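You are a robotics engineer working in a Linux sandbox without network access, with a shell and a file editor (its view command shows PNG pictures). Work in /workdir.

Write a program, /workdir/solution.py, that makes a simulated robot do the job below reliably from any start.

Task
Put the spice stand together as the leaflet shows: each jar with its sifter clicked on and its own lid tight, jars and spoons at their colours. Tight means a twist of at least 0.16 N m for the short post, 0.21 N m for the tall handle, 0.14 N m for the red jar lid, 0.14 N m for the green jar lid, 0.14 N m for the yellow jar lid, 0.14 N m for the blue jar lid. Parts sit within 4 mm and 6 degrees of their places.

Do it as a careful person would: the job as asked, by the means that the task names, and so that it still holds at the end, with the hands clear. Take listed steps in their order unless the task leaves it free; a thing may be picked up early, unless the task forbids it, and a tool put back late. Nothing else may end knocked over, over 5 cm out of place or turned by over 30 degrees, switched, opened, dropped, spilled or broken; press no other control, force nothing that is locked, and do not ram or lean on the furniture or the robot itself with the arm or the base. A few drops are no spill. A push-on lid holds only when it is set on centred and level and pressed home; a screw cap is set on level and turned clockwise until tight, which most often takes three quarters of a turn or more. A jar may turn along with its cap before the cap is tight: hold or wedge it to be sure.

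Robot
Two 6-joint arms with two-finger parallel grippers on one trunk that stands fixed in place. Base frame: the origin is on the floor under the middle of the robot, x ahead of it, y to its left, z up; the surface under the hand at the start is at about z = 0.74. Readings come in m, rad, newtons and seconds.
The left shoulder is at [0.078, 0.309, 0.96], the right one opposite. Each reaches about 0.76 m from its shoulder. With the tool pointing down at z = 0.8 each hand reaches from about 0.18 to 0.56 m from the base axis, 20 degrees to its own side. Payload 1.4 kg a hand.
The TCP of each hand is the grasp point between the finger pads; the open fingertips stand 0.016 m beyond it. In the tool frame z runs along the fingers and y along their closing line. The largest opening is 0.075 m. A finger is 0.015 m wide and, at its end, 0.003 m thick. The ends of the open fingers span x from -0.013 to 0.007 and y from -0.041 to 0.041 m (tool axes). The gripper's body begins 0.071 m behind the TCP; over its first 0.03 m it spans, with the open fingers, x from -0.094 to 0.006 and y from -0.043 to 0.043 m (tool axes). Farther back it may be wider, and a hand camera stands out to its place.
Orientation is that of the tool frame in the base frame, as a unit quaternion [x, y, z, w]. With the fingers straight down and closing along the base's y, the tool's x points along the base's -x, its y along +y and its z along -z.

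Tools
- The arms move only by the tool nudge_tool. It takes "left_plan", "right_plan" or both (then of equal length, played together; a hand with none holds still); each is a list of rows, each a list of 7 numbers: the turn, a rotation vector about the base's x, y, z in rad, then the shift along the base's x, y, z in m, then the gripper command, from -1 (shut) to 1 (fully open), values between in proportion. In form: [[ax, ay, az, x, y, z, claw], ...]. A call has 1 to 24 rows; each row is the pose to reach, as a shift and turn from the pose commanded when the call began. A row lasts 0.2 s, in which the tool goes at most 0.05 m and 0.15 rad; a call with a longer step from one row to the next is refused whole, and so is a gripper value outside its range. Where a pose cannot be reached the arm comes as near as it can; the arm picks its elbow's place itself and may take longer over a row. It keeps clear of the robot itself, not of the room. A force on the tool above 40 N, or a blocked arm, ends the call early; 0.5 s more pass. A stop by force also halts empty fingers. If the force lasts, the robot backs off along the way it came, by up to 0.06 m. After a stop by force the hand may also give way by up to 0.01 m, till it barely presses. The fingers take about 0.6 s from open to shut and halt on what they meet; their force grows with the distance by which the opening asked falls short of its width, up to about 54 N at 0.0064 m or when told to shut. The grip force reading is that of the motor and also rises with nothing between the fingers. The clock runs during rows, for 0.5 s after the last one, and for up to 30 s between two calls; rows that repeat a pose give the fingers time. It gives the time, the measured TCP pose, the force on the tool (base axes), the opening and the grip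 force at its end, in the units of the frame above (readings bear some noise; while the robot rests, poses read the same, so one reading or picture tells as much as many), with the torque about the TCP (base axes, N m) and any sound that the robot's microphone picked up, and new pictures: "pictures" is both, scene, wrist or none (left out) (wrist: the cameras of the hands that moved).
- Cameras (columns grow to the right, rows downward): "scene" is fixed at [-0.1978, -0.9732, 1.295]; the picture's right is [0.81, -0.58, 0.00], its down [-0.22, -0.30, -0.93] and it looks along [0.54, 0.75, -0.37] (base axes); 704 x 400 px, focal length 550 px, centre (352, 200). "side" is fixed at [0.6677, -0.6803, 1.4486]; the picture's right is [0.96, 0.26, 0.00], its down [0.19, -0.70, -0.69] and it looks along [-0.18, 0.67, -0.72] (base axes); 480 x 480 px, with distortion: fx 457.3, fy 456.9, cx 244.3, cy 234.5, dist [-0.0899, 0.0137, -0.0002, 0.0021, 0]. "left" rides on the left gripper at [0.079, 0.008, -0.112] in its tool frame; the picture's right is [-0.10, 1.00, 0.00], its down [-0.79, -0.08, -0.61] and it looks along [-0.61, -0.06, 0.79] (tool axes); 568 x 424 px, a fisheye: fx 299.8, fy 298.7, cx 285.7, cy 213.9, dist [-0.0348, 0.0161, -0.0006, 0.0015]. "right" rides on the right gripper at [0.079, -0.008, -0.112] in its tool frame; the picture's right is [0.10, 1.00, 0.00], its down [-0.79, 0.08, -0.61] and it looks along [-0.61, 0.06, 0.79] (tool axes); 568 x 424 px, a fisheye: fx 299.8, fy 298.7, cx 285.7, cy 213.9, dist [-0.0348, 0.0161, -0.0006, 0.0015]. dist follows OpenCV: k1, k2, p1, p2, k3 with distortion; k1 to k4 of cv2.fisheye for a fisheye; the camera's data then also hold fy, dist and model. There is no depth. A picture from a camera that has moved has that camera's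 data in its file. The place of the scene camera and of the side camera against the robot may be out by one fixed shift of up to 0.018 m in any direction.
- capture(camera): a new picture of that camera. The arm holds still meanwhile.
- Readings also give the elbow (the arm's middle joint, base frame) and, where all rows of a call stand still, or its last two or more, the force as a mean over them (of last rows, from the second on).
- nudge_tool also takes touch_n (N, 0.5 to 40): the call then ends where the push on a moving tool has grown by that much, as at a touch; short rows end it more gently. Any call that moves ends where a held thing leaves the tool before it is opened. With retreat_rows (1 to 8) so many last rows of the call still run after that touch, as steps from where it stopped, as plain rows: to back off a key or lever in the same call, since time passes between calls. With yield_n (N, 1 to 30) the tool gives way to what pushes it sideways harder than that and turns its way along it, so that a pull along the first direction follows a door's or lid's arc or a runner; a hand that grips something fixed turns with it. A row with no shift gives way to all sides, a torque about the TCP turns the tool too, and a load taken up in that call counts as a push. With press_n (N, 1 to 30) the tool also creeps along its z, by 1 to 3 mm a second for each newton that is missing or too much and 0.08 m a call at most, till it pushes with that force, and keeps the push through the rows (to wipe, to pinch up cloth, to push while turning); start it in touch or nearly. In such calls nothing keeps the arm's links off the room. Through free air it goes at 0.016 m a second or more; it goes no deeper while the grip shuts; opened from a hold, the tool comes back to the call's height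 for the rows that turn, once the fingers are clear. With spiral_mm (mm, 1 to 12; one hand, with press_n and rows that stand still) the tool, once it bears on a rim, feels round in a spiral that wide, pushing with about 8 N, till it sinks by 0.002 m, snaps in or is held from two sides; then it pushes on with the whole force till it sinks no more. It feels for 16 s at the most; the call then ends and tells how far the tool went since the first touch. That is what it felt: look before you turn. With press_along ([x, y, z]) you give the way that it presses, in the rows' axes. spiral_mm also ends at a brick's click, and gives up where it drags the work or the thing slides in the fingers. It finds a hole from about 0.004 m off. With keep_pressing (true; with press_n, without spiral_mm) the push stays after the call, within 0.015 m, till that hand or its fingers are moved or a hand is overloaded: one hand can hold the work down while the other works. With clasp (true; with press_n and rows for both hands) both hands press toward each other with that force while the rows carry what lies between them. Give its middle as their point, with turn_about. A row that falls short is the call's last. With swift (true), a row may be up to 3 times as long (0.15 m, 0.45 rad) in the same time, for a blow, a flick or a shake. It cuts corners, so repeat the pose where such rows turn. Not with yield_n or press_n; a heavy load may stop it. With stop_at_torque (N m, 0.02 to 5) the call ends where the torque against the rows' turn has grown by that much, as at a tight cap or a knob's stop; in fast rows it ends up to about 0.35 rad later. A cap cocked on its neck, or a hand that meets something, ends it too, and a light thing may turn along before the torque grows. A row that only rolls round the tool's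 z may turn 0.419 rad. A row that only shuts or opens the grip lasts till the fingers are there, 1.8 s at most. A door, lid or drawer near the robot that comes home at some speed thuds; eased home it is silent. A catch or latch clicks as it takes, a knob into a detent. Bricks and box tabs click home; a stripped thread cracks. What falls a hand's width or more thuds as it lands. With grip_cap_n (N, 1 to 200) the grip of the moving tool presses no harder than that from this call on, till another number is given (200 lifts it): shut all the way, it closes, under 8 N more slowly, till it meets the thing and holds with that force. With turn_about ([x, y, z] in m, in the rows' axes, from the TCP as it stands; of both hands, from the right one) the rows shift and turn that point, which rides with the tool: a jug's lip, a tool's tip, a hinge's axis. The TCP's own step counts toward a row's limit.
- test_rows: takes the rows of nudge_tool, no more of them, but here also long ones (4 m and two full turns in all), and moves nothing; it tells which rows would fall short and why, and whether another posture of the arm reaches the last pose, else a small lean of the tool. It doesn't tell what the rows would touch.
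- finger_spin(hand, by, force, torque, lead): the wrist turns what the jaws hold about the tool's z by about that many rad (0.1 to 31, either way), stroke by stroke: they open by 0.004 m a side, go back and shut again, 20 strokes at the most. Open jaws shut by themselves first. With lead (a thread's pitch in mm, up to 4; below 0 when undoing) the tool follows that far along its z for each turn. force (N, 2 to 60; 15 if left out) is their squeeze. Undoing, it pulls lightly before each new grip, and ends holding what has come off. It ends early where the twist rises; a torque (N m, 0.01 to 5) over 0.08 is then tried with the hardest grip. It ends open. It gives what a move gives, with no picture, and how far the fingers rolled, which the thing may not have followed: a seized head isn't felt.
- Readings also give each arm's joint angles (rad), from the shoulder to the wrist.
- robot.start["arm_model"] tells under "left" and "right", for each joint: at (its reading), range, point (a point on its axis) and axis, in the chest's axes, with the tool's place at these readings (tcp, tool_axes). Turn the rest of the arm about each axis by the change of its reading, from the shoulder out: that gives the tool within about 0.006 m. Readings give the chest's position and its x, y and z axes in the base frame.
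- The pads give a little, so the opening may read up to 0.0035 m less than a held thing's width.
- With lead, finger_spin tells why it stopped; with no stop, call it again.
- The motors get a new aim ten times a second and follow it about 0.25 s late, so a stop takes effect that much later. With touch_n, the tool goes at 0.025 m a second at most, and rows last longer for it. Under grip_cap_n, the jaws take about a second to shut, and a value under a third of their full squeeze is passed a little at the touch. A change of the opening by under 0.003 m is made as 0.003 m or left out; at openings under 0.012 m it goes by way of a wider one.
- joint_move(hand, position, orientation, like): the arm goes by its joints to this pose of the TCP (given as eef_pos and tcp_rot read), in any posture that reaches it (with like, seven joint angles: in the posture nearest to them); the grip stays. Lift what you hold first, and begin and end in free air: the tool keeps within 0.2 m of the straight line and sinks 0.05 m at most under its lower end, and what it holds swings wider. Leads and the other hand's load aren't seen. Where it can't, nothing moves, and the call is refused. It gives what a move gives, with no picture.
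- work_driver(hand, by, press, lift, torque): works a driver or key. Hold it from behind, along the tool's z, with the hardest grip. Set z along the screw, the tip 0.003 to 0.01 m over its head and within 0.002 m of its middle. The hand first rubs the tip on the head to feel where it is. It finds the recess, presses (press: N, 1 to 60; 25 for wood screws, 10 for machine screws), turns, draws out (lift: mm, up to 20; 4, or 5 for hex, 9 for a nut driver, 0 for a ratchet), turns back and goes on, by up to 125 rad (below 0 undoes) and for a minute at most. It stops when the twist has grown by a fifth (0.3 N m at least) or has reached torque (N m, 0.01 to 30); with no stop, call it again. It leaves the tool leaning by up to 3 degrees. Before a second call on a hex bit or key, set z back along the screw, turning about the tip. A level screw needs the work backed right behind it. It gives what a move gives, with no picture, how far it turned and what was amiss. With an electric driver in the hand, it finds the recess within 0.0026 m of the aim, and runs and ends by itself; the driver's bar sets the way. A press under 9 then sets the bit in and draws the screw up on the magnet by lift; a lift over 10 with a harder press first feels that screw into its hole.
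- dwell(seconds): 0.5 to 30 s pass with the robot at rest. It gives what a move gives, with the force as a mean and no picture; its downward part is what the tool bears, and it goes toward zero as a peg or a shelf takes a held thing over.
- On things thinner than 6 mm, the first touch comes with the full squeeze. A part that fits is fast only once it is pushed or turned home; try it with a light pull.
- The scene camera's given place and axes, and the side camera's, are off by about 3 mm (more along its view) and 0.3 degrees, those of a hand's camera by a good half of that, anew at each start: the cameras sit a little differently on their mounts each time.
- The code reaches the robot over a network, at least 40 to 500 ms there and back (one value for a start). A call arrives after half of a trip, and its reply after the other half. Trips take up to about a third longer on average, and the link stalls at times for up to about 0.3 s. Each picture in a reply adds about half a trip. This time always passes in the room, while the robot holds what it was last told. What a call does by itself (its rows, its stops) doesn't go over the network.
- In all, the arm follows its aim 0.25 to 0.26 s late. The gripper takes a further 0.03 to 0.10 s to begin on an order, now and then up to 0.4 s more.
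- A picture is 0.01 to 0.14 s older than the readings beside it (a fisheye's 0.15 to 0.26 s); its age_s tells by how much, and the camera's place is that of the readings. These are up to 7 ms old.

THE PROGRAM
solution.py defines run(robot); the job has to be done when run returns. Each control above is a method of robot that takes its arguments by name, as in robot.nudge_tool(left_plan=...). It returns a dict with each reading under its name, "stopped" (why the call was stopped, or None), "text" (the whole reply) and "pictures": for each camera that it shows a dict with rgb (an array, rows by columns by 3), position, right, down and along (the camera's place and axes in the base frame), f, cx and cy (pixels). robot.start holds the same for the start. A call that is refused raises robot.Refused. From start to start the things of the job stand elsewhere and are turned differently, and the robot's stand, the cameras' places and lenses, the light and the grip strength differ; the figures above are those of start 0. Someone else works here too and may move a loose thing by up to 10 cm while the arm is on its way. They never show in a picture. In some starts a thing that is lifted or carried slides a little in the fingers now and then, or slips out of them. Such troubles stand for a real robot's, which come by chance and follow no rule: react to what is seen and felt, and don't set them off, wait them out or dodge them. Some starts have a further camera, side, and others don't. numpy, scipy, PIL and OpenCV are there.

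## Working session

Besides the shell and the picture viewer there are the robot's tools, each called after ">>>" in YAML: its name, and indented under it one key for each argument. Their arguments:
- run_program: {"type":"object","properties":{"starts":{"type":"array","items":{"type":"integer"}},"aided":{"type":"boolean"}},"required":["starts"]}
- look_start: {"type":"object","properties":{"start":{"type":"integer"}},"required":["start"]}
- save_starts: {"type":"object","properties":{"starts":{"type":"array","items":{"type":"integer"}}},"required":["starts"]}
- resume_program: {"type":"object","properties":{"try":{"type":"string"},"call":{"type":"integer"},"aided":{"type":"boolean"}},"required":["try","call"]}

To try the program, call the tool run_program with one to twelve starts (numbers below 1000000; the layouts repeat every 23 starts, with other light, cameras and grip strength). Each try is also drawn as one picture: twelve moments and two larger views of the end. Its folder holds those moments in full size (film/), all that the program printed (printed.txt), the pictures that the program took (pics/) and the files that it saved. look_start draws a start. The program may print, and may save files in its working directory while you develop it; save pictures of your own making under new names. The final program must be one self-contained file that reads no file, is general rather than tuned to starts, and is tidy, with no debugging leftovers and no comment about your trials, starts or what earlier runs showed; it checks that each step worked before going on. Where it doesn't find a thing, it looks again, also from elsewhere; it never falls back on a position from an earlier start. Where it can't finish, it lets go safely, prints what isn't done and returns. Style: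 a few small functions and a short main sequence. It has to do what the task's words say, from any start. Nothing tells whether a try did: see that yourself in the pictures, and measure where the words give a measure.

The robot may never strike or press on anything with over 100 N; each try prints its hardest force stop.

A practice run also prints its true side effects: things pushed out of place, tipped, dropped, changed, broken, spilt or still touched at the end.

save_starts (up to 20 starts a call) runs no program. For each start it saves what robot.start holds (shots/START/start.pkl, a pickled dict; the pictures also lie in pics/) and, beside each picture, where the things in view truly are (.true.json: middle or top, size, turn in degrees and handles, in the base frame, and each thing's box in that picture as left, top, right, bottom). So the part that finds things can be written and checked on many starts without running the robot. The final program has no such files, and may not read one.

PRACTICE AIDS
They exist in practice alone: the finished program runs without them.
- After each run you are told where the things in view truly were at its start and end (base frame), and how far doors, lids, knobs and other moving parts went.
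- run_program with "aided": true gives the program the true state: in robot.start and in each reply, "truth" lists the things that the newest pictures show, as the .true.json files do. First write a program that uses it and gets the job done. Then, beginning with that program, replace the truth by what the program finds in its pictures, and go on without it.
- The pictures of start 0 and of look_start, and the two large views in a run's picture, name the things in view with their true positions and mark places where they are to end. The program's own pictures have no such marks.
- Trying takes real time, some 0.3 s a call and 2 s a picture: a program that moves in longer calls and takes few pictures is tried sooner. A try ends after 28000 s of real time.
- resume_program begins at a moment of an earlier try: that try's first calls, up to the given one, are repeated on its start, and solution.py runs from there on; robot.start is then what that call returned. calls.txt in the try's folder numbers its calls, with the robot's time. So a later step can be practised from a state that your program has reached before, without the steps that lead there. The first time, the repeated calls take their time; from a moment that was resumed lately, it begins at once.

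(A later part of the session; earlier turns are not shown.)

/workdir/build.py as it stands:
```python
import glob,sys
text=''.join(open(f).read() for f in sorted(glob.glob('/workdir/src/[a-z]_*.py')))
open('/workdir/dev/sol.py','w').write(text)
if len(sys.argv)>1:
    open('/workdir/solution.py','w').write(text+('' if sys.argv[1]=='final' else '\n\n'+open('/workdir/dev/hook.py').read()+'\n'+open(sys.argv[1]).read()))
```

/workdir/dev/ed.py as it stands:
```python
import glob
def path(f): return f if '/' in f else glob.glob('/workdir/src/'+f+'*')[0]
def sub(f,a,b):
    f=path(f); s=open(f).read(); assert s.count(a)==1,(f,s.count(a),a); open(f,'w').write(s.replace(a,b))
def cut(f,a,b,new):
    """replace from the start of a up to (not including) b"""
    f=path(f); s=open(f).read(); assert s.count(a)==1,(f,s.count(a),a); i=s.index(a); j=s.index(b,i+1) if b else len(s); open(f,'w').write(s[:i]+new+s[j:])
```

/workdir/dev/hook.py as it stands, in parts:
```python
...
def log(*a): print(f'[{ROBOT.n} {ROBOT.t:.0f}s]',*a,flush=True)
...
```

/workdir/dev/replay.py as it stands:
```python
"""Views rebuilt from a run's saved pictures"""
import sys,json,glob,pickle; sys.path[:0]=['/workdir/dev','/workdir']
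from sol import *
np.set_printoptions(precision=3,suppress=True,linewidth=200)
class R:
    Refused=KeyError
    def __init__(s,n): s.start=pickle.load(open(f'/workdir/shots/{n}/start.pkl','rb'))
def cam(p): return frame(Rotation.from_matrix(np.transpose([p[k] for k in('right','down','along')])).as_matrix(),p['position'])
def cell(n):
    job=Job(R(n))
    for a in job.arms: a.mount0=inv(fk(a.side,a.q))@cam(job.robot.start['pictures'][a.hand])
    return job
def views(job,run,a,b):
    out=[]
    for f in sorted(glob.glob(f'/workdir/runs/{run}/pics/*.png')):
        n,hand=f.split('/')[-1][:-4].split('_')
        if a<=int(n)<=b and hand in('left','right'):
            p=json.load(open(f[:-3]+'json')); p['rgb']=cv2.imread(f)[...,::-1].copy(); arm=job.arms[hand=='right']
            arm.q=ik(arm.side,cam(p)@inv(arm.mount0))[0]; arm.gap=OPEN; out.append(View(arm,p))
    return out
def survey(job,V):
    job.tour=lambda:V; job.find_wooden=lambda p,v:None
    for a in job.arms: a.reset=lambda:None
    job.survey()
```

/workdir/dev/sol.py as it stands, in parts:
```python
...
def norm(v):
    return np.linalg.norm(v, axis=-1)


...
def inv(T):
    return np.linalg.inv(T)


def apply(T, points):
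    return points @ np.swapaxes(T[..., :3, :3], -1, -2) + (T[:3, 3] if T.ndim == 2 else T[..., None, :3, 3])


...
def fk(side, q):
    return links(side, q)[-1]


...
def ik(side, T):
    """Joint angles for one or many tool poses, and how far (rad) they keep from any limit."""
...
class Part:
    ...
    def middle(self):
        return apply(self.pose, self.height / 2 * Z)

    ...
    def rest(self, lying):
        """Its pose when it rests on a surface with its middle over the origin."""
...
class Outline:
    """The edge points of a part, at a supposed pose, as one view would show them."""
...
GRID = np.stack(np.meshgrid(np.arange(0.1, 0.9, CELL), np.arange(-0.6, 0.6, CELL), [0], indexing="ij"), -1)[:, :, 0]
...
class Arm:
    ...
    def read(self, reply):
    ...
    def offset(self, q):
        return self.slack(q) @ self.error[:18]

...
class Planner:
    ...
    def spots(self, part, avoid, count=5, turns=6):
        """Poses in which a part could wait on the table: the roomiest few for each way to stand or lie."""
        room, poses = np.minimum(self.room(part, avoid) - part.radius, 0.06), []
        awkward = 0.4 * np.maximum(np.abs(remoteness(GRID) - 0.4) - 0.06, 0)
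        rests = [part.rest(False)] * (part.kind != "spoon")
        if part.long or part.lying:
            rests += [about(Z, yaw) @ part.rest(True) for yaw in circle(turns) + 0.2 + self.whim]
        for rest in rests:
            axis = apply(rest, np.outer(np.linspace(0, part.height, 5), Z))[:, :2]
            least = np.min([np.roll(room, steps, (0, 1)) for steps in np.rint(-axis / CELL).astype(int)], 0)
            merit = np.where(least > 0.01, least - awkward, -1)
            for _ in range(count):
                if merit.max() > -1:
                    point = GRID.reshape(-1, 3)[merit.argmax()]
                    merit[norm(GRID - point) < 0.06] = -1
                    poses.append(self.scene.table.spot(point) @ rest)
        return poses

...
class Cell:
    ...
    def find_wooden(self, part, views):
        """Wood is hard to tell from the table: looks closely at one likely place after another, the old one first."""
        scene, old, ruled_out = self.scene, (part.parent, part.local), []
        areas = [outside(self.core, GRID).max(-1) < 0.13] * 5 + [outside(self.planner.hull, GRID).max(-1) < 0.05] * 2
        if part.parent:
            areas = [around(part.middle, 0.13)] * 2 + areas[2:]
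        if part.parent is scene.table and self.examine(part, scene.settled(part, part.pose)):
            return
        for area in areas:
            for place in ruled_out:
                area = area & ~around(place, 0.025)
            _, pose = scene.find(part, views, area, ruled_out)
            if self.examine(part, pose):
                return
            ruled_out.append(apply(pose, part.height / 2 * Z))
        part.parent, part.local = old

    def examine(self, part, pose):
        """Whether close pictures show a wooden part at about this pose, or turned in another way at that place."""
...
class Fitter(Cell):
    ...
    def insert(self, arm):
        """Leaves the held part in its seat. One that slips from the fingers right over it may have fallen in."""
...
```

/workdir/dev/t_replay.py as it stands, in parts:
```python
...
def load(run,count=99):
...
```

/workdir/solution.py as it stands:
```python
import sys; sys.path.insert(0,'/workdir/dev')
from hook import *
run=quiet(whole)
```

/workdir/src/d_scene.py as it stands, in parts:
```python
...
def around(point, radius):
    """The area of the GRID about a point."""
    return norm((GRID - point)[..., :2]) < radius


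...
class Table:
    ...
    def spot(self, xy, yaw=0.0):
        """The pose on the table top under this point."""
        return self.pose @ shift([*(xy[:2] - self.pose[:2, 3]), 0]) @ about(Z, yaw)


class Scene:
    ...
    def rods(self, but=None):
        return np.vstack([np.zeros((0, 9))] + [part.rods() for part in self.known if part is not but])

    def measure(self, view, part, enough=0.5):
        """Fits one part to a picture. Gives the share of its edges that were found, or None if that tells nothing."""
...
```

```bash
cd /workdir && python3 - <<'EOF'
import sys; sys.path.insert(0,'/workdir/dev')
from ed import *
sub('g_','''        if part.parent:
            areas = [around''','''        if part.parent not in (None, *self.arms):
            areas = [around''')
sub('f_','merit[norm(GRID - point) < 0.06] = -1','merit[around(point, 0.06)] = -1')
EOF
python3 build.py; cat > dev/t_exam.py <<'EOF'
"""replays the close looks at wooden candidates: examine() on the saved pictures"""
from replay import *
import re,copy
run=sys.argv[1]; n=int(run.split('start')[1]); ck=sys.argv[2]
j0=cell(n); log=open(f'/workdir/runs/{run}/log.txt').read()
pics=sorted(int(f.split('/')[-1].split('_')[0]) for f in glob.glob(f'/workdir/runs/{run}/pics/*.png'))
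F=re.findall(r'\[(\d+) \d+s\]   find (post|handle) (\S+) \[(.*?), (.*?)\] (up|axis \S+)',log)
sel=eval(sys.argv[3]) if len(sys.argv)>3 else slice(None)
for c,kind,e,x,y,ax in F[sel]:
    job,_=pickle.load(open(f'/workdir/runs/{run}/{ck}.pkl','rb')); job.__class__=Job
    for a,b in zip(job.arms,j0.arms): a.mount0=b.mount0
    sc=job.scene; part=getattr(sc,kind); c=int(c)
    nxt=[p for p in pics if p>c][:3]; V=views(job,run,nxt[0],nxt[-1])
    up=ax=='up'; yaw=0 if up else np.radians(float(ax.split()[1]))+np.pi
    pose=sc.table.spot(np.array([float(x),float(y)]),yaw)@part.rest(not up)
    if len(sys.argv)>4: pose=sc.table.spot(np.array([float(x),float(y)])+[.008,-.008],yaw+1.2)@part.rest(True)
    job.planner.vantages=lambda p,k:[(type('A',(),{'picture':staticmethod(lambda v=v:v)}),None) for v in V]; job.travel=lambda *a:None
    S=[]; ab=sc.absorb
    def absorb(v,first=None):
        s=ab(v,first)
        if first is not None: S.append(s.get(first,-1))
        return s
    sc.absorb=absorb
    import time; t=time.time(); ok=job.examine(part,pose)
    print(run[-3:],c,kind,x,y,ax,'->','ACCEPT' if ok else 'no',np.round(S,2),part.middle[:2],'axis %.0f'%np.degrees(np.arctan2(part.pose[1,2],part.pose[0,2])) if part.lying else 'up','%.1fs'%(time.time()-t),flush=True)
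EOF
export OMP_NUM_THREADS=1 OPENBLAS_NUM_THREADS=1; cd dev; (timeout 500 python3 t_exam.py 046_start106 ck_0601 'slice(2,46)' > /tmp/ex1.txt 2>&1 &) ; timeout 500 python3 t_exam.py 046_start106 ck_0601 'slice(46,None)' > /tmp/ex2.txt 2>&1; sleep 5; cat /tmp/ex1.txt /tmp/ex2.txt | cut -c1-150
```

```text
106 228 post 0.331 -0.254 axis 93 -> no [-1 -1 -1] [ 0.326 -0.248] axis 88 1.2s
106 236 post 0.56 -0.299 axis 179 -> no [-1 -1 -1] [ 0.546 -0.26 ] axis -50 1.2s
106 242 post 0.497 0.243 up -> ACCEPT [ 0.63  0.63 -1.  ] [0.521 0.261] axis -111 2.0s
106 253 post 0.742 -0.295 axis -83 -> no [ 0.22 -1.   -1.  ] [ 0.739 -0.294] axis -84 1.1s
106 260 post 0.521 -0.116 axis 117 -> no [0.4  0.37 0.34] [ 0.509 -0.142] axis -36 1.9s
106 269 post 0.649 -0.142 axis -87 -> no [-1 -1 -1] [ 0.644 -0.162] axis 88 0.8s
106 551 post 0.332 -0.277 axis -87 -> no [-1 -1 -1] [ 0.328 -0.245] axis 84 1.1s
106 559 post 0.582 -0.3 axis 180 -> no [-1 -1 -1] [ 0.518 -0.269] axis 133 0.6s
106 566 post 0.282 -0.259 axis 163 -> no [-1 -1 -1] [ 0.275 -0.245] axis 165 0.9s
106 575 post 0.3 -0.236 up -> no [-1 -1 -1] [ 0.286 -0.254] axis 173 1.5s
106 583 post 0.518 -0.28 axis 111 -> no [-1.   -1.    0.52] [ 0.516 -0.279] axis 109 0.9s
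106 591 post 0.615 -0.14 up -> no [-1.   -1.    0.25] [ 0.647 -0.12 ] up 1.6s
106 636 post 0.302 -0.265 axis -1 -> no [ 0.33  0.19 -1.  ] [ 0.322 -0.227] axis -88 1.6s
106 646 post 0.576 -0.3 axis 180 -> no [ 0.31 -1.    0.39] [ 0.585 -0.277] up 1.5s
106 654 post 0.603 -0.143 axis -82 -> no [ 0.22 -1.   -1.  ] [ 0.62  -0.155] up 1.4s
106 665 post 0.584 0.2 axis -8 -> no [ 0.5 -1.  -1. ] [0.655 0.189] axis -85 1.2s
106 674 post 0.603 -0.282 axis 93 -> no [-1 -1 -1] [ 0.601 -0.283] axis 93 1.3s
106 682 post 0.328 -0.251 up -> no [-1 -1 -1] [ 0.327 -0.25 ] up 0.8s
106 728 post 0.331 -0.252 axis 89 -> ACCEPT [-1.  -1.   0.7] [ 0.305 -0.272] up 1.3s
106 737 post 0.556 -0.301 axis 179 -> no [0.17 0.19 0.37] [ 0.569 -0.305] up 1.9s
106 743 post 0.462 -0.303 axis -178 -> no [0.17 0.31 0.52] [ 0.516 -0.279] axis 161 2.0s
106 751 post 0.817 -0.275 axis 118 -> no [-1 -1 -1] [ 0.796 -0.262] axis 172 0.9s
106 761 post 0.284 -0.258 axis -163 -> ACCEPT [ 0.74 -1.   -1.  ] [ 0.305 -0.259] axis 4 1.7s
106 769 post 0.782 -0.299 axis -87 -> no [-1 -1 -1] [ 0.724 -0.269] axis -169 1.1s
106 812 post 0.469 -0.303 axis -172 -> ACCEPT [ 0.64 -1.   -1.  ] [ 0.44  -0.288] axis 2 1.0s
106 822 post 0.327 -0.235 up -> no [-1.    0.06  0.34] [ 0.309 -0.22 ] up 1.5s
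106 832 post 0.501 -0.149 axis -52 -> no [-1 -1 -1] [ 0.498 -0.126] up 0.6s
106 841 post 0.555 -0.301 axis -179 -> no [-1 -1 -1] [ 0.544 -0.289] axis -47 0.8s
106 848 post 0.431 -0.304 axis -85 -> no [-1 -1 -1] [ 0.417 -0.279] axis -171 1.0s
106 859 post 0.327 -0.273 axis -98 -> no [ 0.51  0.06 -1.  ] [ 0.294 -0.269] up 1.4s
106 905 post 0.329 -0.229 up -> no [ 0.19 -1.    0.23] [ 0.368 -0.227] up 1.3s
106 915 post 0.326 -0.266 axis -98 -> no [-1.    0.15  0.64] [ 0.294 -0.252] up 1.6s
106 924 post 0.576 -0.301 axis 179 -> no [-1 -1 -1] [ 0.555 -0.272] up 1.4s
106 931 post 0.461 -0.303 axis -176 -> no [ 0.27 -1.   -1.  ] [ 0.47  -0.308] axis -147 1.5s
106 941 post 0.281 -0.234 axis 145 -> no [-1.    0.48 -1.  ] [ 0.275 -0.203] up 1.5s
106 950 post 0.601 -0.286 axis 98 -> no [-1.   -1.    0.39] [ 0.602 -0.288] axis 98 1.2s
106 996 post 0.326 -0.247 up -> no [0.28 0.38 0.25] [ 0.339 -0.173] up 1.4s
106 1004 post 0.327 -0.274 axis -92 -> no [0.58 0.1  0.36] [ 0.279 -0.239] axis 180 2.0s
106 1012 post 0.604 -0.302 axis -82 -> no [-1.   -1.    0.25] [ 0.602 -0.247] up 1.1s
106 1021 post 0.46 -0.304 axis -173 -> no [-1.    0.23 -1.  ] [ 0.432 -0.28 ] axis -69 1.8s
106 1033 post 0.554 -0.301 axis -177 -> no [-1 -1 -1] [ 0.527 -0.272] axis -1 1.2s
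106 1039 post 0.604 -0.144 axis -84 -> no [-1 -1 -1] [ 0.57  -0.124] axis -110 1.3s
106 1088 post 0.282 -0.267 axis -179 -> no [-1.   -1.    0.32] [ 0.308 -0.299] axis 57 1.0s
106 1096 post 0.597 -0.301 axis -4 -> no [-1.    0.48  0.07] [ 0.621 -0.266] axis -155 1.5s
106 1103 post 0.329 -0.251 axis 92 -> no [-1.    0.52 -1.  ] [ 0.311 -0.254] axis 91 1.1s
106 1112 post 0.301 -0.241 up -> no [ 0.39 -1.   -1.  ] [ 0.3 -0.2] axis -179 0.6s
106 1123 post 0.602 -0.145 axis -83 -> no [-1 -1 -1] [ 0.63  -0.175] axis -58 1.3s
106 1133 post 0.555 -0.303 axis -178 -> no [-1 -1 -1] [ 0.529 -0.277] axis 2 0.9s
106 1177 post 0.601 -0.145 axis -85 -> no [-1.   -1.    0.33] [ 0.543 -0.139] axis -19 0.6s
106 1187 post 0.447 -0.303 axis 179 -> no [ 0.36  0.31 -1.  ] [ 0.44  -0.307] axis 179 1.3s
106 1197 post 0.327 -0.236 up -> no [-1.   -1.    0.32] [ 0.366 -0.228] up 1.2s
106 1205 post 0.732 -0.296 axis -94 -> no [ 0.71  0.3  -1.  ] [ 0.756 -0.305] axis -178 1.5s
106 1212 post 0.833 -0.276 axis 131 -> no [-1 -1 -1] [ 0.804 -0.276] axis -137 1.3s
106 1220 post 0.282 -0.261 axis -165 -> no [-1.    0.48 -1.  ] [ 0.286 -0.266] axis -168 1.6s
106 1266 post 0.282 -0.257 axis 180 -> no [0.25 0.49 0.29] [ 0.289 -0.232] up 1.9s
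106 1274 post 0.58 -0.303 axis -4 -> ACCEPT [ 0.73 -1.   -1.  ] [ 0.572 -0.291] axis 89 1.0s
106 1281 post 0.329 -0.23 up -> no [-1 -1 -1] [ 0.329 -0.229] up 0.5s
106 1291 post 0.731 -0.295 axis -95 -> no [ 0.28 -1.   -1.  ] [ 0.688 -0.31 ] up 0.9s
106 1298 post 0.49 -0.136 up -> no [ 0.37 -1.   -1.  ] [ 0.512 -0.122] axis -116 1.2s
106 1308 post 0.556 -0.298 up -> no [-1 -1 -1] [ 0.532 -0.264] axis -59 1.2s
106 1348 post 0.593 -0.303 axis -5 -> no [0.61 0.05 0.36] [ 0.587 -0.286] axis 96 2.0s
106 1356 post 0.552 -0.3 axis 180 -> ACCEPT [-1.    0.61 -1.  ] [ 0.509 -0.286] axis 180 1.0s
106 1362 post 0.467 -0.305 axis -172 -> no [ 0.72 -1.    0.29] [ 0.51  -0.287] axis -180 1.4s
106 1370 post 0.327 -0.253 axis 89 -> no [-1.    0.12  0.58] [ 0.355 -0.261] axis 68 1.3s
106 1380 post 0.281 -0.253 axis 169 -> no [-1.   -1.    0.14] [ 0.352 -0.246] axis -141 1.0s
106 1390 post 0.501 -0.149 axis -59 -> no [-1.   -1.    0.46] [ 0.503 -0.12 ] axis 92 1.3s
106 1435 post 0.459 -0.304 axis -175 -> no [0.28 0.36 0.38] [ 0.445 -0.314] axis 180 2.1s
106 1445 post 0.602 -0.145 axis -84 -> no [-1 -1 -1] [ 0.649 -0.163] axis 2 1.0s
106 1455 post 0.298 -0.23 up -> no [0.26 0.37 0.08] [ 0.306 -0.217] up 1.9s
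106 1464 post 0.593 -0.3 axis 7 -> ACCEPT [-1.    0.62 -1.  ] [ 0.585 -0.27 ] axis -157 1.2s
106 1474 post 0.519 -0.116 axis -102 -> no [-1 -1 -1] [ 0.518 -0.105] axis 102 0.9s
106 1483 post 0.327 -0.252 axis 91 -> ACCEPT [-1.    0.66 -1.  ] [ 0.282 -0.254] axis 180 1.5s
106 1531 post 0.576 -0.301 axis 174 -> no [-1.    0.44 -1.  ] [ 0.553 -0.295] axis 90 1.0s
106 1537 post 0.46 -0.303 axis -175 -> no [-1.   -1.    0.23] [ 0.445 -0.273] axis 20 1.4s
106 1545 post 0.613 -0.143 up -> no [ 0.36 -1.    0.01] [ 0.568 -0.119] axis -59 1.1s
106 1555 post 0.326 -0.232 up -> no [-1.    0.43  0.42] [ 0.304 -0.198] up 1.6s
106 1564 post 0.832 -0.276 axis 141 -> no [-1 -1 -1] [ 0.798 -0.263] up 0.9s
106 1573 post 0.496 -0.136 up -> no [-1 -1 -1] [ 0.469 -0.168] axis 84 1.5s
106 1620 post 0.325 -0.251 axis 91 -> no [-1 -1 -1] [ 0.322 -0.253] axis -86 0.9s
106 1628 post 0.594 -0.304 axis -7 -> no [0.68 0.38 0.29] [ 0.572 -0.293] axis -7 1.4s
106 1634 post 0.556 -0.301 axis 178 -> no [ 0.32  0.32 -1.  ] [ 0.562 -0.297] axis 55 1.7s
106 1641 post 0.521 -0.141 axis -92 -> no [ 0.57 -1.   -1.  ] [ 0.497 -0.154] axis 126 1.1s
106 1651 post 0.298 -0.226 up -> no [-1.    0.41 -1.  ] [ 0.315 -0.26 ] axis 33 1.1s
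106 1660 post 0.326 -0.205 up -> no [-1 -1 -1] [ 0.328 -0.249] axis 86 1.3s
106 1704 post 0.328 -0.276 axis -90 -> no [ 0.26 -1.    0.36] [ 0.344 -0.285] axis -92 1.3s
106 1712 post 0.583 -0.302 up -> no [ 0.21  0.33 -1.  ] [ 0.597 -0.231] axis -137 1.8s
106 1720 post 0.328 -0.239 up -> no [-1.    0.55  0.12] [ 0.349 -0.224] axis 92 1.8s
106 1730 post 0.28 -0.257 axis 178 -> no [0.08 0.38 0.1 ] [ 0.307 -0.216] up 1.9s
106 1739 post 0.6 -0.288 axis 93 -> no [ 0.51 -1.   -1.  ] [ 0.595 -0.292] axis 97 1.3s
106 1749 post 0.491 -0.136 up -> no [-1.  -1.   0.5] [ 0.503 -0.119] axis 95 1.2s
```

```bash
cd /workdir/dev; export OMP_NUM_THREADS=1 OPENBLAS_NUM_THREADS=1; go(){ for s in $@; do ck=$(basename $(ls ../runs/046_start$s/ck_*s.pkl) .pkl); n=$(awk '/SURVEY/{exit} /find (post|handle)/{n++} END{print n}' ../runs/046_start$s/log.txt); python3 t_exam.py 046_start$s $ck "slice(0,$n)"; python3 t_exam.py 046_start$s $ck "slice(0,$n)" p | sed 's/^/   P /'; done; }; (go 93 94 96 99 100 103 > /tmp/ex1.txt 2>&1 &); go 104 105 106 107 110 113 > /tmp/ex2.txt 2>&1; sleep 8; cat /tmp/ex1.txt /tmp/ex2.txt | cut -c1-150
```

```text
t93 38 handle 0.373 -0.045 axis 171 -> ACCEPT [0.98 0.92 0.83] [ 0.372 -0.045] axis 172 1.2s
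t93 47 post 0.67 -0.247 axis 136 -> no [ 0.59 -1.   -1.  ] [ 0.671 -0.247] axis 131 1.9s
   P t93 38 handle 0.373 -0.045 axis 171 -> ACCEPT [1.   0.92 0.94] [ 0.372 -0.045] axis 172 1.2s
   P t93 47 post 0.67 -0.247 axis 136 -> ACCEPT [ 0.66 -1.   -1.  ] [ 0.671 -0.247] axis 131 2.1s
t94 38 handle 0.729 -0.318 axis -154 -> no [-1 -1 -1] [ 0.727 -0.318] axis -162 1.1s
t94 45 post 0.743 -0.016 axis -86 -> ACCEPT [-1.   -1.    0.65] [ 0.742 -0.011] axis -95 1.4s
   P t94 38 handle 0.729 -0.318 axis -154 -> no [-1 -1 -1] [ 0.725 -0.317] axis -163 1.0s
   P t94 45 post 0.743 -0.016 axis -86 -> ACCEPT [-1.   -1.    0.65] [ 0.742 -0.011] axis -95 1.3s
t96 38 handle 0.59 0.116 axis -109 -> ACCEPT [ 0.66 -1.    0.8 ] [0.589 0.116] axis -111 1.6s
t96 47 post 0.743 0.049 axis 72 -> ACCEPT [-1.    0.57  0.68] [0.744 0.051] axis 71 1.9s
   P t96 38 handle 0.59 0.116 axis -109 -> ACCEPT [ 0.69 -1.    0.77] [0.589 0.116] axis -111 1.7s
   P t96 47 post 0.743 0.049 axis 72 -> ACCEPT [-1.    0.57  0.62] [0.745 0.051] axis 71 2.2s
t99 38 handle 0.323 -0.008 axis -78 -> ACCEPT [ 0.76  0.78 -1.  ] [ 0.322 -0.009] axis -79 1.2s
t99 48 post 0.624 -0.097 axis 160 -> no [-1 -1 -1] [ 0.624 -0.098] axis 162 1.4s
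   P t99 38 handle 0.323 -0.008 axis -78 -> ACCEPT [ 0.79  0.76 -1.  ] [ 0.322 -0.009] axis -79 1.2s
   P t99 48 post 0.624 -0.097 axis 160 -> no [-1 -1 -1] [ 0.638 -0.104] axis -24 1.4s
100 38 handle 0.724 -0.289 axis 177 -> no [-1 -1 -1] [ 0.715 -0.277] axis -170 1.1s
100 45 post 0.287 -0.297 axis 92 -> no [-1 -1 -1] [ 0.287 -0.297] axis 92 0.7s
100 53 post 0.654 -0.049 axis 100 -> no [-1 -1 -1] [ 0.663 -0.093] axis 18 1.5s
   P 100 38 handle 0.724 -0.289 axis 177 -> no [-1 -1 -1] [ 0.72  -0.277] axis -170 1.2s
   P 100 45 post 0.287 -0.297 axis 92 -> no [-1 -1 -1] [ 0.295 -0.305] axis 161 0.7s
   P 100 53 post 0.654 -0.049 axis 100 -> no [-1.   0.5 -1. ] [ 0.672 -0.088] axis 19 1.5s
103 38 handle 0.405 -0.01 axis -175 -> ACCEPT [0.76 0.76 0.8 ] [ 0.405 -0.009] axis -174 1.5s
103 46 post 0.741 0.022 axis 133 -> no [-1 -1 -1] [ 0.699 -0.006] axis -9 1.5s
103 55 post 0.684 -0.052 axis 112 -> no [-1.   -1.    0.49] [ 0.663 -0.023] axis -6 1.8s
103 64 post 0.645 -0.116 axis 117 -> no [-1.   -1.    0.35] [ 0.645 -0.112] axis 103 1.6s
103 72 post 0.204 0.045 axis -63 -> no [-1 -1 -1] [0.204 0.044] axis -63 0.7s
103 79 post 0.682 -0.103 axis -131 -> no [ 0.22  0.2  -1.  ] [ 0.692 -0.103] axis -11 2.1s
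103 90 post 0.699 -0.067 axis -48 -> no [ 0.34 -1.   -1.  ] [ 0.712 -0.037] up 1.2s
104 38 handle 0.603 0.154 axis -113 -> ACCEPT [ 0.7 -1.  -1. ] [0.606 0.154] axis -114 1.3s
104 49 post 0.553 0.221 axis 91 -> ACCEPT [0.82 0.75 0.75] [0.553 0.222] axis 91 2.2s
   P 104 38 handle 0.603 0.154 axis -113 -> ACCEPT [ 0.77 -1.   -1.  ] [0.605 0.153] axis -114 1.3s
   P 104 49 post 0.553 0.221 axis 91 -> ACCEPT [0.82 0.75 0.74] [0.553 0.222] axis 91 2.3s
105 38 handle 0.373 -0.102 axis 121 -> ACCEPT [-1.    0.75  0.7 ] [ 0.373 -0.104] axis 121 1.3s
105 47 post 0.68 -0.04 axis 17 -> ACCEPT [-1.    0.63  0.63] [ 0.681 -0.039] axis 17 1.8s
   P 105 38 handle 0.373 -0.102 axis 121 -> ACCEPT [-1.    0.7   0.73] [ 0.373 -0.104] axis 121 1.1s
   P 105 47 post 0.68 -0.04 axis 17 -> ACCEPT [-1.    0.6   0.65] [ 0.681 -0.039] axis 17 1.8s
106 38 handle 0.369 0.025 axis -90 -> ACCEPT [ 0.81  0.8  -1.  ] [0.369 0.027] axis -90 1.2s
106 46 post 0.738 -0.073 axis -166 -> no [-1 -1 -1] [ 0.731 -0.067] axis -160 1.5s
   P 106 38 handle 0.369 0.025 axis -90 -> ACCEPT [ 0.81  0.8  -1.  ] [0.369 0.027] axis -91 1.2s
   P 106 46 post 0.738 -0.073 axis -166 -> no [-1 -1 -1] [ 0.731 -0.066] axis -160 1.4s
107 38 handle 0.72 -0.032 axis -114 -> no [ 0.43 -1.   -1.  ] [ 0.705 -0.035] axis -102 1.2s
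107 46 post 0.399 -0.01 axis 98 -> ACCEPT [ 0.56  0.73 -1.  ] [ 0.398 -0.013] axis 100 1.6s
   P 107 38 handle 0.72 -0.032 axis -114 -> no [ 0.4 -1.  -1. ] [ 0.705 -0.035] axis -100 1.2s
   P 107 46 post 0.399 -0.01 axis 98 -> ACCEPT [ 0.55  0.67 -1.  ] [ 0.398 -0.013] axis 100 1.6s
110 38 handle 0.343 -0.106 axis 86 -> ACCEPT [-1.    0.85 -1.  ] [ 0.344 -0.104] axis 86 1.2s
110 45 post 0.677 -0.065 axis 100 -> no [-1 -1 -1] [ 0.678 -0.061] axis 101 1.4s
   P 110 38 handle 0.343 -0.106 axis 86 -> ACCEPT [-1.    0.85 -1.  ] [ 0.344 -0.104] axis 86 1.1s
   P 110 45 post 0.677 -0.065 axis 100 -> no [ 0.37 -1.    0.57] [ 0.683 -0.136] axis 121 1.4s
113 38 handle 0.679 -0.106 axis -171 -> ACCEPT [ 0.83 -1.    0.77] [ 0.677 -0.106] axis -171 1.2s
113 46 post 0.374 0.025 axis 76 -> ACCEPT [ 0.89 -1.   -1.  ] [0.373 0.025] axis 76 1.2s
   P 113 38 handle 0.679 -0.106 axis -171 -> ACCEPT [ 0.83 -1.    0.77] [ 0.677 -0.106] axis -171 1.2s
   P 113 46 post 0.374 0.025 axis 76 -> ACCEPT [ 0.88 -1.   -1.  ] [0.373 0.025] axis 76 1.2s
```

```bash
cd /workdir; for s in 93 94 99 100 103 106 107 110; do echo == $s; awk '/SURVEY/{exit} /find (post|handle)|look (post|handle)/' runs/046_start$s/log.txt | cut -c1-70 | tr '\n' ';' | sed 's/moved[^;]*;/;/g; s/  */ /g; s/\[[0-9]* [0-9]*s\]//g'; echo; done; ls runs/046_start99/pics/*.png | sed -n 18,30p
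```

```text
== 93
 find handle 0.54 [0.373, -0.045] axis 171 16; look handle 0.90 ; look handle 0.82 ; look handle 0.76 ; find post 0.35 [0.67, -0.247] axis 136 16; look post 0.84 ; look post 0.72 ; look post 0.80 ;
== 94
 find handle 0.38 [0.729, -0.318] axis -154 16; look handle 0.69 ; look handle 0.63 ; look handle 0.51 ; find post 0.22 [0.743, -0.016] axis -86 16; look post 0.71 ; look post 0.59 ; look post 0.81 ;
== 99
 find handle 0.50 [0.323, -0.008] axis -78 16; look handle 0.72 ; look handle 0.68 ; look handle 0.87 ; find post 0.38 [0.624, -0.097] axis 160 16; look post 0.59 ; look post 0.71 ; look post 0.75 ;
== 100
 find handle 0.37 [0.724, -0.289] axis 177 16; look handle 0.75 ; look handle 0.69 ; look handle 0.65 ; find post 0.31 [0.287, -0.297] axis 92 16; look post 0.33 ; look post 0.25 ; look post 0.65 ; find post 0.31 [0.654, -0.049] axis 100 16; look post 0.72 ; look post 0.57 ; look post 0.75 ;
== 103
 find handle 0.50 [0.405, -0.01] axis -175 16; look handle 0.83 ; look handle 0.67 ; look handle 0.58 ; find post 0.23 [0.741, 0.022] axis 133 16; look post 0.34 ; look post 0.27 ; look post 0.37 ; find post 0.24 [0.684, -0.052] axis 112 16; look post 0.16 ; look post 0.38 ; look post 0.11 ; find post 0.23 [0.645, -0.116] axis 117 16; look post 0.19 ; look post 0.18 ; look post 0.33 ; find post 0.23 [0.204, 0.045] axis -63 16; look post 0.30 ; look post 0.44 ; look post 0.34 ; find post 0.20 [0.682, -0.103] axis -131 16; look post 0.38 ; look post 0.57 ; look post 0.13 ; find post 0.18 [0.699, -0.067] axis -48 16; look post 0.35 ; look post 0.30 ; look post 0.23 ;
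== 106
 find handle 0.49 [0.369, 0.025] axis -90 16; look handle 0.78 ; look handle 0.87 ; look handle 0.78 ; find post 0.42 [0.738, -0.073] axis -166 16; look post 0.55 ; look post 0.85 ; look post 0.65 ;
== 107
 find handle 0.25 [0.72, -0.032] axis -114 16; look handle 0.69 ; look handle 0.77 ; look handle 0.85 ; find post 0.49 [0.399, -0.01] axis 98 16; look post 0.85 ; look post 0.78 ; look post 0.71 ;
== 110
 find handle 0.48 [0.343, -0.106] axis 86 16; look handle 0.81 ; look handle 0.85 ; look handle 0.82 ; find post 0.26 [0.677, -0.065] axis 100 16; look post 0.68 ; look post 0.59 ; look post 0.79 ;
runs/046_start99/pics/041_right.png
runs/046_start99/pics/045_right.png
runs/046_start99/pics/048_right.png
runs/046_start99/pics/052_left.png
runs/046_start99/pics/056_right.png
runs/046_start99/pics/062_left.png
runs/046_start99/pics/068_right.png
runs/046_start99/pics/072_right.png
runs/046_start99/pics/076_left.png
runs/046_start99/pics/080_right.png
runs/046_start99/pics/082_right.png
runs/046_start99/pics/085_right.png
runs/046_start99/pics/091_right.png
```

```bash
cd /workdir/dev; cat > /tmp/dbg.py <<'EOF'
import sys; sys.path.insert(0,'/workdir/dev')
from replay import *
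run='046_start99'; j0=cell(99)
job,_=pickle.load(open(glob.glob(f'/workdir/runs/{run}/ck_*s.pkl')[0],'rb'))
for a,b in zip(job.arms,j0.arms): a.mount0=b.mount0
sc=job.scene; V=views(job,run,49,57); p=sc.post
print(p.middle,[ (v.arm.hand,v.pose[:3,3]) for v in V])
for v in V:
    o=Outline(v,p,p.pose,sc.rods(but=p)); print(len(o),o.share,sc.measure(v,p))
EOF
python3 /tmp/dbg.py; grep -n "" ../runs/046_start99/log.txt | sed -n 1,14p | cut -c1-150; ls ../runs/046_start99/pics/*.png | sed -n 14,24p; sed -n 36,58p ../runs/046_start99/calls.txt | cut -c1-100
```

```text
[ 0.623 -0.098  0.753] [('left', array([0.176, 0.038, 0.946])), ('right', array([ 0.3  , -0.234,  0.903]))]
52 1.0 0.7307692307692307
0 0.0 None
1:[38 71s]   find plate 0.14 [0.618, 0.241] up 16
2:[38 71s]   find green jar 0.43 [0.412, -0.122] up 16
3:[38 71s]   find blue jar 0.20 [0.749, 0.061] up 16
4:[38 71s]   find plate 0.07 [0.512, 0.204] up 16
5:[38 71s]   find blue jar 0.55 [0.587, -0.176] up 16
6:[38 71s]   find green spoon 0.15 [0.559, 0.213] axis 177 16
7:[38 71s]   find red spoon 0.05 [0.277, -0.177] axis -88 16
8:[38 71s]   find plate 0.69 [0.59, 0.226] up 16
9:[38 71s]   find green spoon 0.63 [0.391, 0.266] axis -93 16
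10:[38 71s]   find red spoon 0.64 [0.318, 0.24] axis -100 16
11:[38 71s]   find handle 0.50 [0.323, -0.008] axis -78 16
12:[48 128s]   look handle 0.72 moved [0.4 0.8 0.1] 1.0deg low:
13:[48 128s]   look handle 0.68 moved [-0.3 -0.4  0. ] 0.7deg low:
14:[48 128s]   look handle 0.87 moved [-0.3 -0.2 -0.1] 0.2deg low:
../runs/046_start99/pics/031_right.png
../runs/046_start99/pics/034_right.png
../runs/046_start99/pics/036_right.png
../runs/046_start99/pics/039_right.png
../runs/046_start99/pics/041_right.png
../runs/046_start99/pics/045_right.png
../runs/046_start99/pics/048_right.png
../runs/046_start99/pics/052_left.png
../runs/046_start99/pics/056_right.png
../runs/046_start99/pics/062_left.png
../runs/046_start99/pics/068_right.png
36 66.8 s nudge_tool
37 70.6 s nudge_tool
38 71.4 s nudge_tool
39 102.1 s nudge_tool
40 105.4 s nudge_tool
41 106.3 s nudge_tool
42 109.9 s nudge_tool
43 114.5 s nudge_tool
44 115.4 s nudge_tool
45 120.4 s nudge_tool
46 124.0 s nudge_tool
47 127.5 s nudge_tool
48 128.3 s nudge_tool
49 134.9 s nudge_tool
50 138.5 s nudge_tool
51 142.0 s nudge_tool
52 142.9 s nudge_tool
53 146.9 s nudge_tool
54 150.9 s nudge_tool
55 151.7 s nudge_tool
56 157.1 s nudge_tool
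57 161.6 s nudge_tool
58 162.4 s nudge_tool
```

```bash
cd /workdir; cat runs/046_start99/pics/052_left.json | tr -d ' \n' | cut -c1-600; echo; ls runs/046_start99/pics/*.png | sed -n 1,20p | xargs -n1 basename | tr '\n' ' '; sed -n 1,12p runs/046_start99/calls.txt; sed -n 58,70p runs/046_start99/calls.txt; grep -c . runs/046_start99/calls.txt; ls runs/046_start99/pics/*.png | tail -1
```

```text
{"position":[0.1727,0.034,0.945],"right":[0.2956,0.9552,0.0126],"down":[0.5037,-0.1671,0.8475],"along":[0.8116,-0.2442,-0.5306],"f":299.8,"cx":285.7,"cy":213.9,"fy":298.7,"dist":[-0.0348,0.0161,-0.0006,0.0015],"model":"fisheye","age_s":0.204}

000_left.png 000_right.png 000_scene.png 000_side.png 006_left.png 008_left.png 011_left.png 013_left.png 016_left.png 018_left.png 022_left.png 025_left.png 029_right.png 031_right.png 034_right.png 036_right.png 039_right.png 041_right.png 045_right.png 048_right.png 1 0.8 s joint_move
2 1.7 s joint_move
3 4.0 s nudge_tool
4 5.8 s nudge_tool
5 6.7 s nudge_tool
6 8.8 s nudge_tool
7 9.7 s nudge_tool
8 12.4 s nudge_tool
9 13.3 s nudge_tool
10 16.3 s nudge_tool
11 17.2 s nudge_tool
12 19.0 s nudge_tool
58 162.4 s nudge_tool
59 171.7 s nudge_tool
60 176.0 s nudge_tool
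61 176.8 s nudge_tool
62 178.4 s nudge_tool
63 179.2 s nudge_tool
64 180.9 s nudge_tool
65 181.8 s nudge_tool
66 183.3 s nudge_tool
67 184.4 s nudge_tool
68 185.5 s nudge_tool
69 187.9 s nudge_tool
70 189.6 s nudge_tool
1540
runs/046_start99/pics/988_right.png
```

```bash
cd /workdir/dev; cat > t_exam.py <<'EOF'
"""replays the close looks at wooden candidates: examine() on the saved pictures"""
from replay import *
import re,copy,time
run=sys.argv[1]; n=int(run.split('start')[1]); ck=sys.argv[2]
j0=cell(n); log=open(f'/workdir/runs/{run}/log.txt').read()
files=sorted((f for f in glob.glob(f'/workdir/runs/{run}/pics/*.json') if f.endswith(('left.json','right.json')) and '/000_' not in f),key=lambda f:int(f.split('/')[-1].split('_')[0]))
def load():
    job,_=pickle.load(open(f'/workdir/runs/{run}/{ck}.pkl','rb')); job.__class__=Job
    for a,b in zip(job.arms,j0.arms): a.mount0=b.mount0
    return job
job=load(); tools=[]
for f in files:
    arm=job.arms['right' in f]; q=ik(arm.side,cam(json.load(open(f)))@inv(arm.mount0))[0]; tools.append(fk(arm.side,q+arm.offset(q)))
tools=np.array(tools); num=[int(f.split('/')[-1].split('_')[0]) for f in files]
F=re.findall(r'\[(\d+) \d+s\]   find (post|handle) (\S+) \[(.*?), (.*?)\] (up|axis \S+)',log)
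sel=range(len(F))[eval(sys.argv[3])]; at=10
for i,(c,kind,e,x,y,ax) in enumerate(F[:sel[-1]+1]):
    m=np.array([float(x),float(y),.76]); loc=np.array([apply(inv(T),m) for T in tools]); off=norm(loc[:,:2]); worst=np.max([off[:-2],off[1:-1],off[2:]],0)
    hit=[k for k in range(at,min(at+60,len(worst))) if worst[k]<.04]
    if not hit: print('no pictures',c); continue
    k=min(hit[:2],key=lambda k:worst[k]) if len(hit)>1 and hit[1]==hit[0]+1 else hit[0]; at=k+3
    if i not in sel: continue
    job=load(); sc=job.scene; part=getattr(sc,kind); V=views(job,run,num[k],num[k+2])
    up=ax=='up'; yaw=0 if up else np.radians(float(ax.split()[1]))+np.pi
    pose=sc.table.spot(m,yaw)@part.rest(not up)
    if len(sys.argv)>4: pose=sc.table.spot(m+[.008,-.008,0],yaw+1.2)@part.rest(True)
    job.planner.vantages=lambda p,k:[(type('A',(),{'picture':staticmethod(lambda v=v:v)}),None) for v in V]; job.travel=lambda *a:None
    S=[]; ab=sc.absorb
    def absorb(v,first=None):
        s=ab(v,first)
        if first is not None: S.append(s.get(first,-1))
        return s
    sc.absorb=absorb
    t=time.time(); ok=job.examine(part,pose)
    print(run[-3:],c,kind,x,y,ax,'->','ACCEPT' if ok else 'no',np.round(S,2),part.middle[:2],'axis %.0f'%np.degrees(np.arctan2(part.pose[1,2],part.pose[0,2])) if part.lying else 'up',flush=True)
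EOF
export OMP_NUM_THREADS=1 OPENBLAS_NUM_THREADS=1; go(){ for s in $@; do ck=$(basename $(ls ../runs/046_start$s/ck_*s.pkl) .pkl); n=$(awk '/SURVEY/{exit} /find (post|handle)/{n++} END{print n}' ../runs/046_start$s/log.txt); python3 t_exam.py 046_start$s $ck "slice(0,$n)"; done; }; (go 93 94 96 99 100 103 104 105 106 107 110 113 > /tmp/ex1.txt 2>&1 &); timeout 500 python3 t_exam.py 046_start106 ck_0601 'slice(2,None)' > /tmp/ex2.txt 2>&1;  cat /tmp/ex1.txt | cut -c1-120; grep -c . /tmp/ex2.txt;  grep -c "no pic" /tmp/ex2.txt; grep "ACCEPT\|0\.[5-9][0-9]* .*0\.[5-9][0-9]* *\] \[" /tmp/ex2.txt
```

```text
90
90
```

```bash
cd /workdir/dev; cat > /tmp/dbg.py <<'EOF'
import sys; sys.argv=['x','046_start99','ck_0058s','slice(0,2)']
src=open('/workdir/dev/t_exam.py').read().split('sel=range')[0]
sys.path.insert(0,'/workdir/dev'); exec(src)
m=np.array([0.323,-.008,.76])
for k in range(10,24): print(num[k],files[k][-10:],apply(inv(tools[k]),m),apply(inv(tools[k]),np.array([.624,-.097,.755])))
EOF
ls ../runs/046_start99/ck_*s.pkl; python3 /tmp/dbg.py; cat /tmp/ex1.txt | head -5
```

```text
../runs/046_start99/ck_0058s.pkl
34 right.json [0.291 0.131 0.143] [0.015 0.097 0.289]
36 right.json [0.153 0.188 0.148] [ 0.025 -0.075  0.261]
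39 right.json [0.08  0.028 0.208] [-0.034 -0.264  0.22 ]
41 right.json [-0.039 -0.051  0.233] [ 0.098 -0.333  0.247]
45 right.json [0.198 0.096 0.149] [-0.08   0.195  0.257]
48 right.json [0.016 0.124 0.232] [-0.183 -0.118  0.244]
52 _left.json [-0.005 -0.002  0.113] [-0.3   -0.01   0.221]
56 right.json [-0.009 -0.002  0.144] [ 0.03  -0.312  0.114]
62 _left.json [0.005 0.003 0.112] [0.183 0.261 0.112]
68 right.json [ 0.175 -0.24   0.058] [-0.004  0.002  0.147]
72 right.json [-0.144  0.277  0.108] [0.002 0.002 0.148]
76 _left.json [ 0.099 -0.244  0.068] [-0.002  0.008  0.225]
80 right.json [ 0.068 -0.021  0.106] [ 0.074 -0.335  0.106]
82 right.json [ 0.068 -0.017  0.059] [ 0.074 -0.331  0.063]
t93 38 handle 0.373 -0.045 axis 171 -> ACCEPT [0.9  0.87 0.76] [ 0.372 -0.045] axis 171
t93 47 post 0.67 -0.247 axis 136 -> ACCEPT [0.8  0.74 0.8 ] [ 0.67  -0.247] axis 131
t94 38 handle 0.729 -0.318 axis -154 -> ACCEPT [0.67 0.65 0.54] [ 0.741 -0.327] axis 18
```

```bash
cd /workdir/dev; sed -i 's/at+60/at+140/' t_exam.py; export OMP_NUM_THREADS=1 OPENBLAS_NUM_THREADS=1; timeout 550 python3 t_exam.py 046_start106 ck_0601 'slice(2,None)' > /tmp/ex2.txt 2>&1;  cat /tmp/ex1.txt | cut -c1-120; grep -c . /tmp/ex2.txt;  grep -c "no pic" /tmp/ex2.txt; grep "ACCEPT\|0\.[5-9][0-9]* .*0\.[5-9][0-9]* *\] \[" /tmp/ex2.txt
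```

```text
t93 38 handle 0.373 -0.045 axis 171 -> ACCEPT [0.9  0.87 0.76] [ 0.372 -0.045] axis 171
t93 47 post 0.67 -0.247 axis 136 -> ACCEPT [0.8  0.74 0.8 ] [ 0.67  -0.247] axis 131
t94 38 handle 0.729 -0.318 axis -154 -> ACCEPT [0.67 0.65 0.54] [ 0.741 -0.327] axis 18
t94 45 post 0.743 -0.016 axis -86 -> ACCEPT [0.64 0.61 0.82] [ 0.741 -0.013] axis -90
t96 38 handle 0.59 0.116 axis -109 -> ACCEPT [0.76 0.8  0.72] [0.589 0.117] axis -109
t96 47 post 0.743 0.049 axis 72 -> ACCEPT [0.49 0.62 0.68] [0.743 0.051] axis 71
t99 38 handle 0.323 -0.008 axis -78 -> ACCEPT [0.79 0.71 0.88] [ 0.323 -0.008] axis -79
t99 48 post 0.624 -0.097 axis 160 -> ACCEPT [0.61 0.73 0.67] [ 0.623 -0.098] axis 159
100 38 handle 0.724 -0.289 axis 177 -> ACCEPT [0.75 0.73 0.64] [ 0.735 -0.287] axis 3
100 45 post 0.287 -0.297 axis 92 -> no [0.27 0.3  0.31] [ 0.289 -0.29 ] up
100 53 post 0.654 -0.049 axis 100 -> ACCEPT [0.72 0.51 0.77] [ 0.654 -0.049] axis 97
103 38 handle 0.405 -0.01 axis -175 -> ACCEPT [0.88 0.73 0.58] [ 0.404 -0.009] axis -175
103 46 post 0.741 0.022 axis 133 -> no [0.53 0.04 0.65] [0.708 0.011] axis -143
103 55 post 0.684 -0.052 axis 112 -> ACCEPT [ 0.67 -1.    0.65] [ 0.711 -0.032] axis 136
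103 64 post 0.645 -0.116 axis 117 -> no [0.28 0.56 0.19] [ 0.637 -0.113] axis -136
103 72 post 0.204 0.045 axis -63 -> no [0.15 0.28 0.33] [0.205 0.033] axis -77
103 79 post 0.682 -0.103 axis -131 -> no [0.42 0.42 0.15] [ 0.681 -0.097] axis -134
103 90 post 0.699 -0.067 axis -48 -> no [ 0.33 -1.    0.26] [ 0.686 -0.032] up
104 38 handle 0.603 0.154 axis -113 -> ACCEPT [0.73 0.83 0.68] [0.604 0.155] axis -113
104 49 post 0.553 0.221 axis 91 -> ACCEPT [0.69 0.74 0.88] [0.553 0.221] axis 91
105 38 handle 0.373 -0.102 axis 121 -> ACCEPT [0.82 0.66 0.84] [ 0.373 -0.103] axis 122
105 47 post 0.68 -0.04 axis 17 -> ACCEPT [0.62 0.75 0.82] [ 0.682 -0.039] axis 16
106 38 handle 0.369 0.025 axis -90 -> ACCEPT [0.81 0.87 0.82] [0.369 0.027] axis -91
106 46 post 0.738 -0.073 axis -166 -> ACCEPT [0.54 0.83 0.73] [ 0.739 -0.074] axis -164
107 38 handle 0.72 -0.032 axis -114 -> ACCEPT [0.66 0.78 0.82] [ 0.717 -0.035] axis -112
107 46 post 0.399 -0.01 axis 98 -> ACCEPT [0.8  0.75 0.71] [ 0.397 -0.014] axis 99
110 38 handle 0.343 -0.106 axis 86 -> ACCEPT [0.75 0.86 0.79] [ 0.344 -0.102] axis 86
110 45 post 0.677 -0.065 axis 100 -> ACCEPT [0.68 0.59 0.79] [ 0.677 -0.063] axis 102
113 38 handle 0.679 -0.106 axis -171 -> ACCEPT [0.75 0.87 0.81] [ 0.678 -0.106] axis -171
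113 46 post 0.374 0.025 axis 76 -> ACCEPT [0.91 0.9  0.77] [0.373 0.024] axis 76
90
0
106 242 post 0.497 0.243 up -> ACCEPT [0.83 0.78 0.91] [0.52  0.261] axis -112
106 1274 post 0.58 -0.303 axis -4 -> no [0.58 0.06 0.5 ] [ 0.587 -0.285] axis 97
106 1474 post 0.519 -0.116 axis -102 -> no [0.29 0.11 0.5 ] [ 0.502 -0.117] axis 90
```

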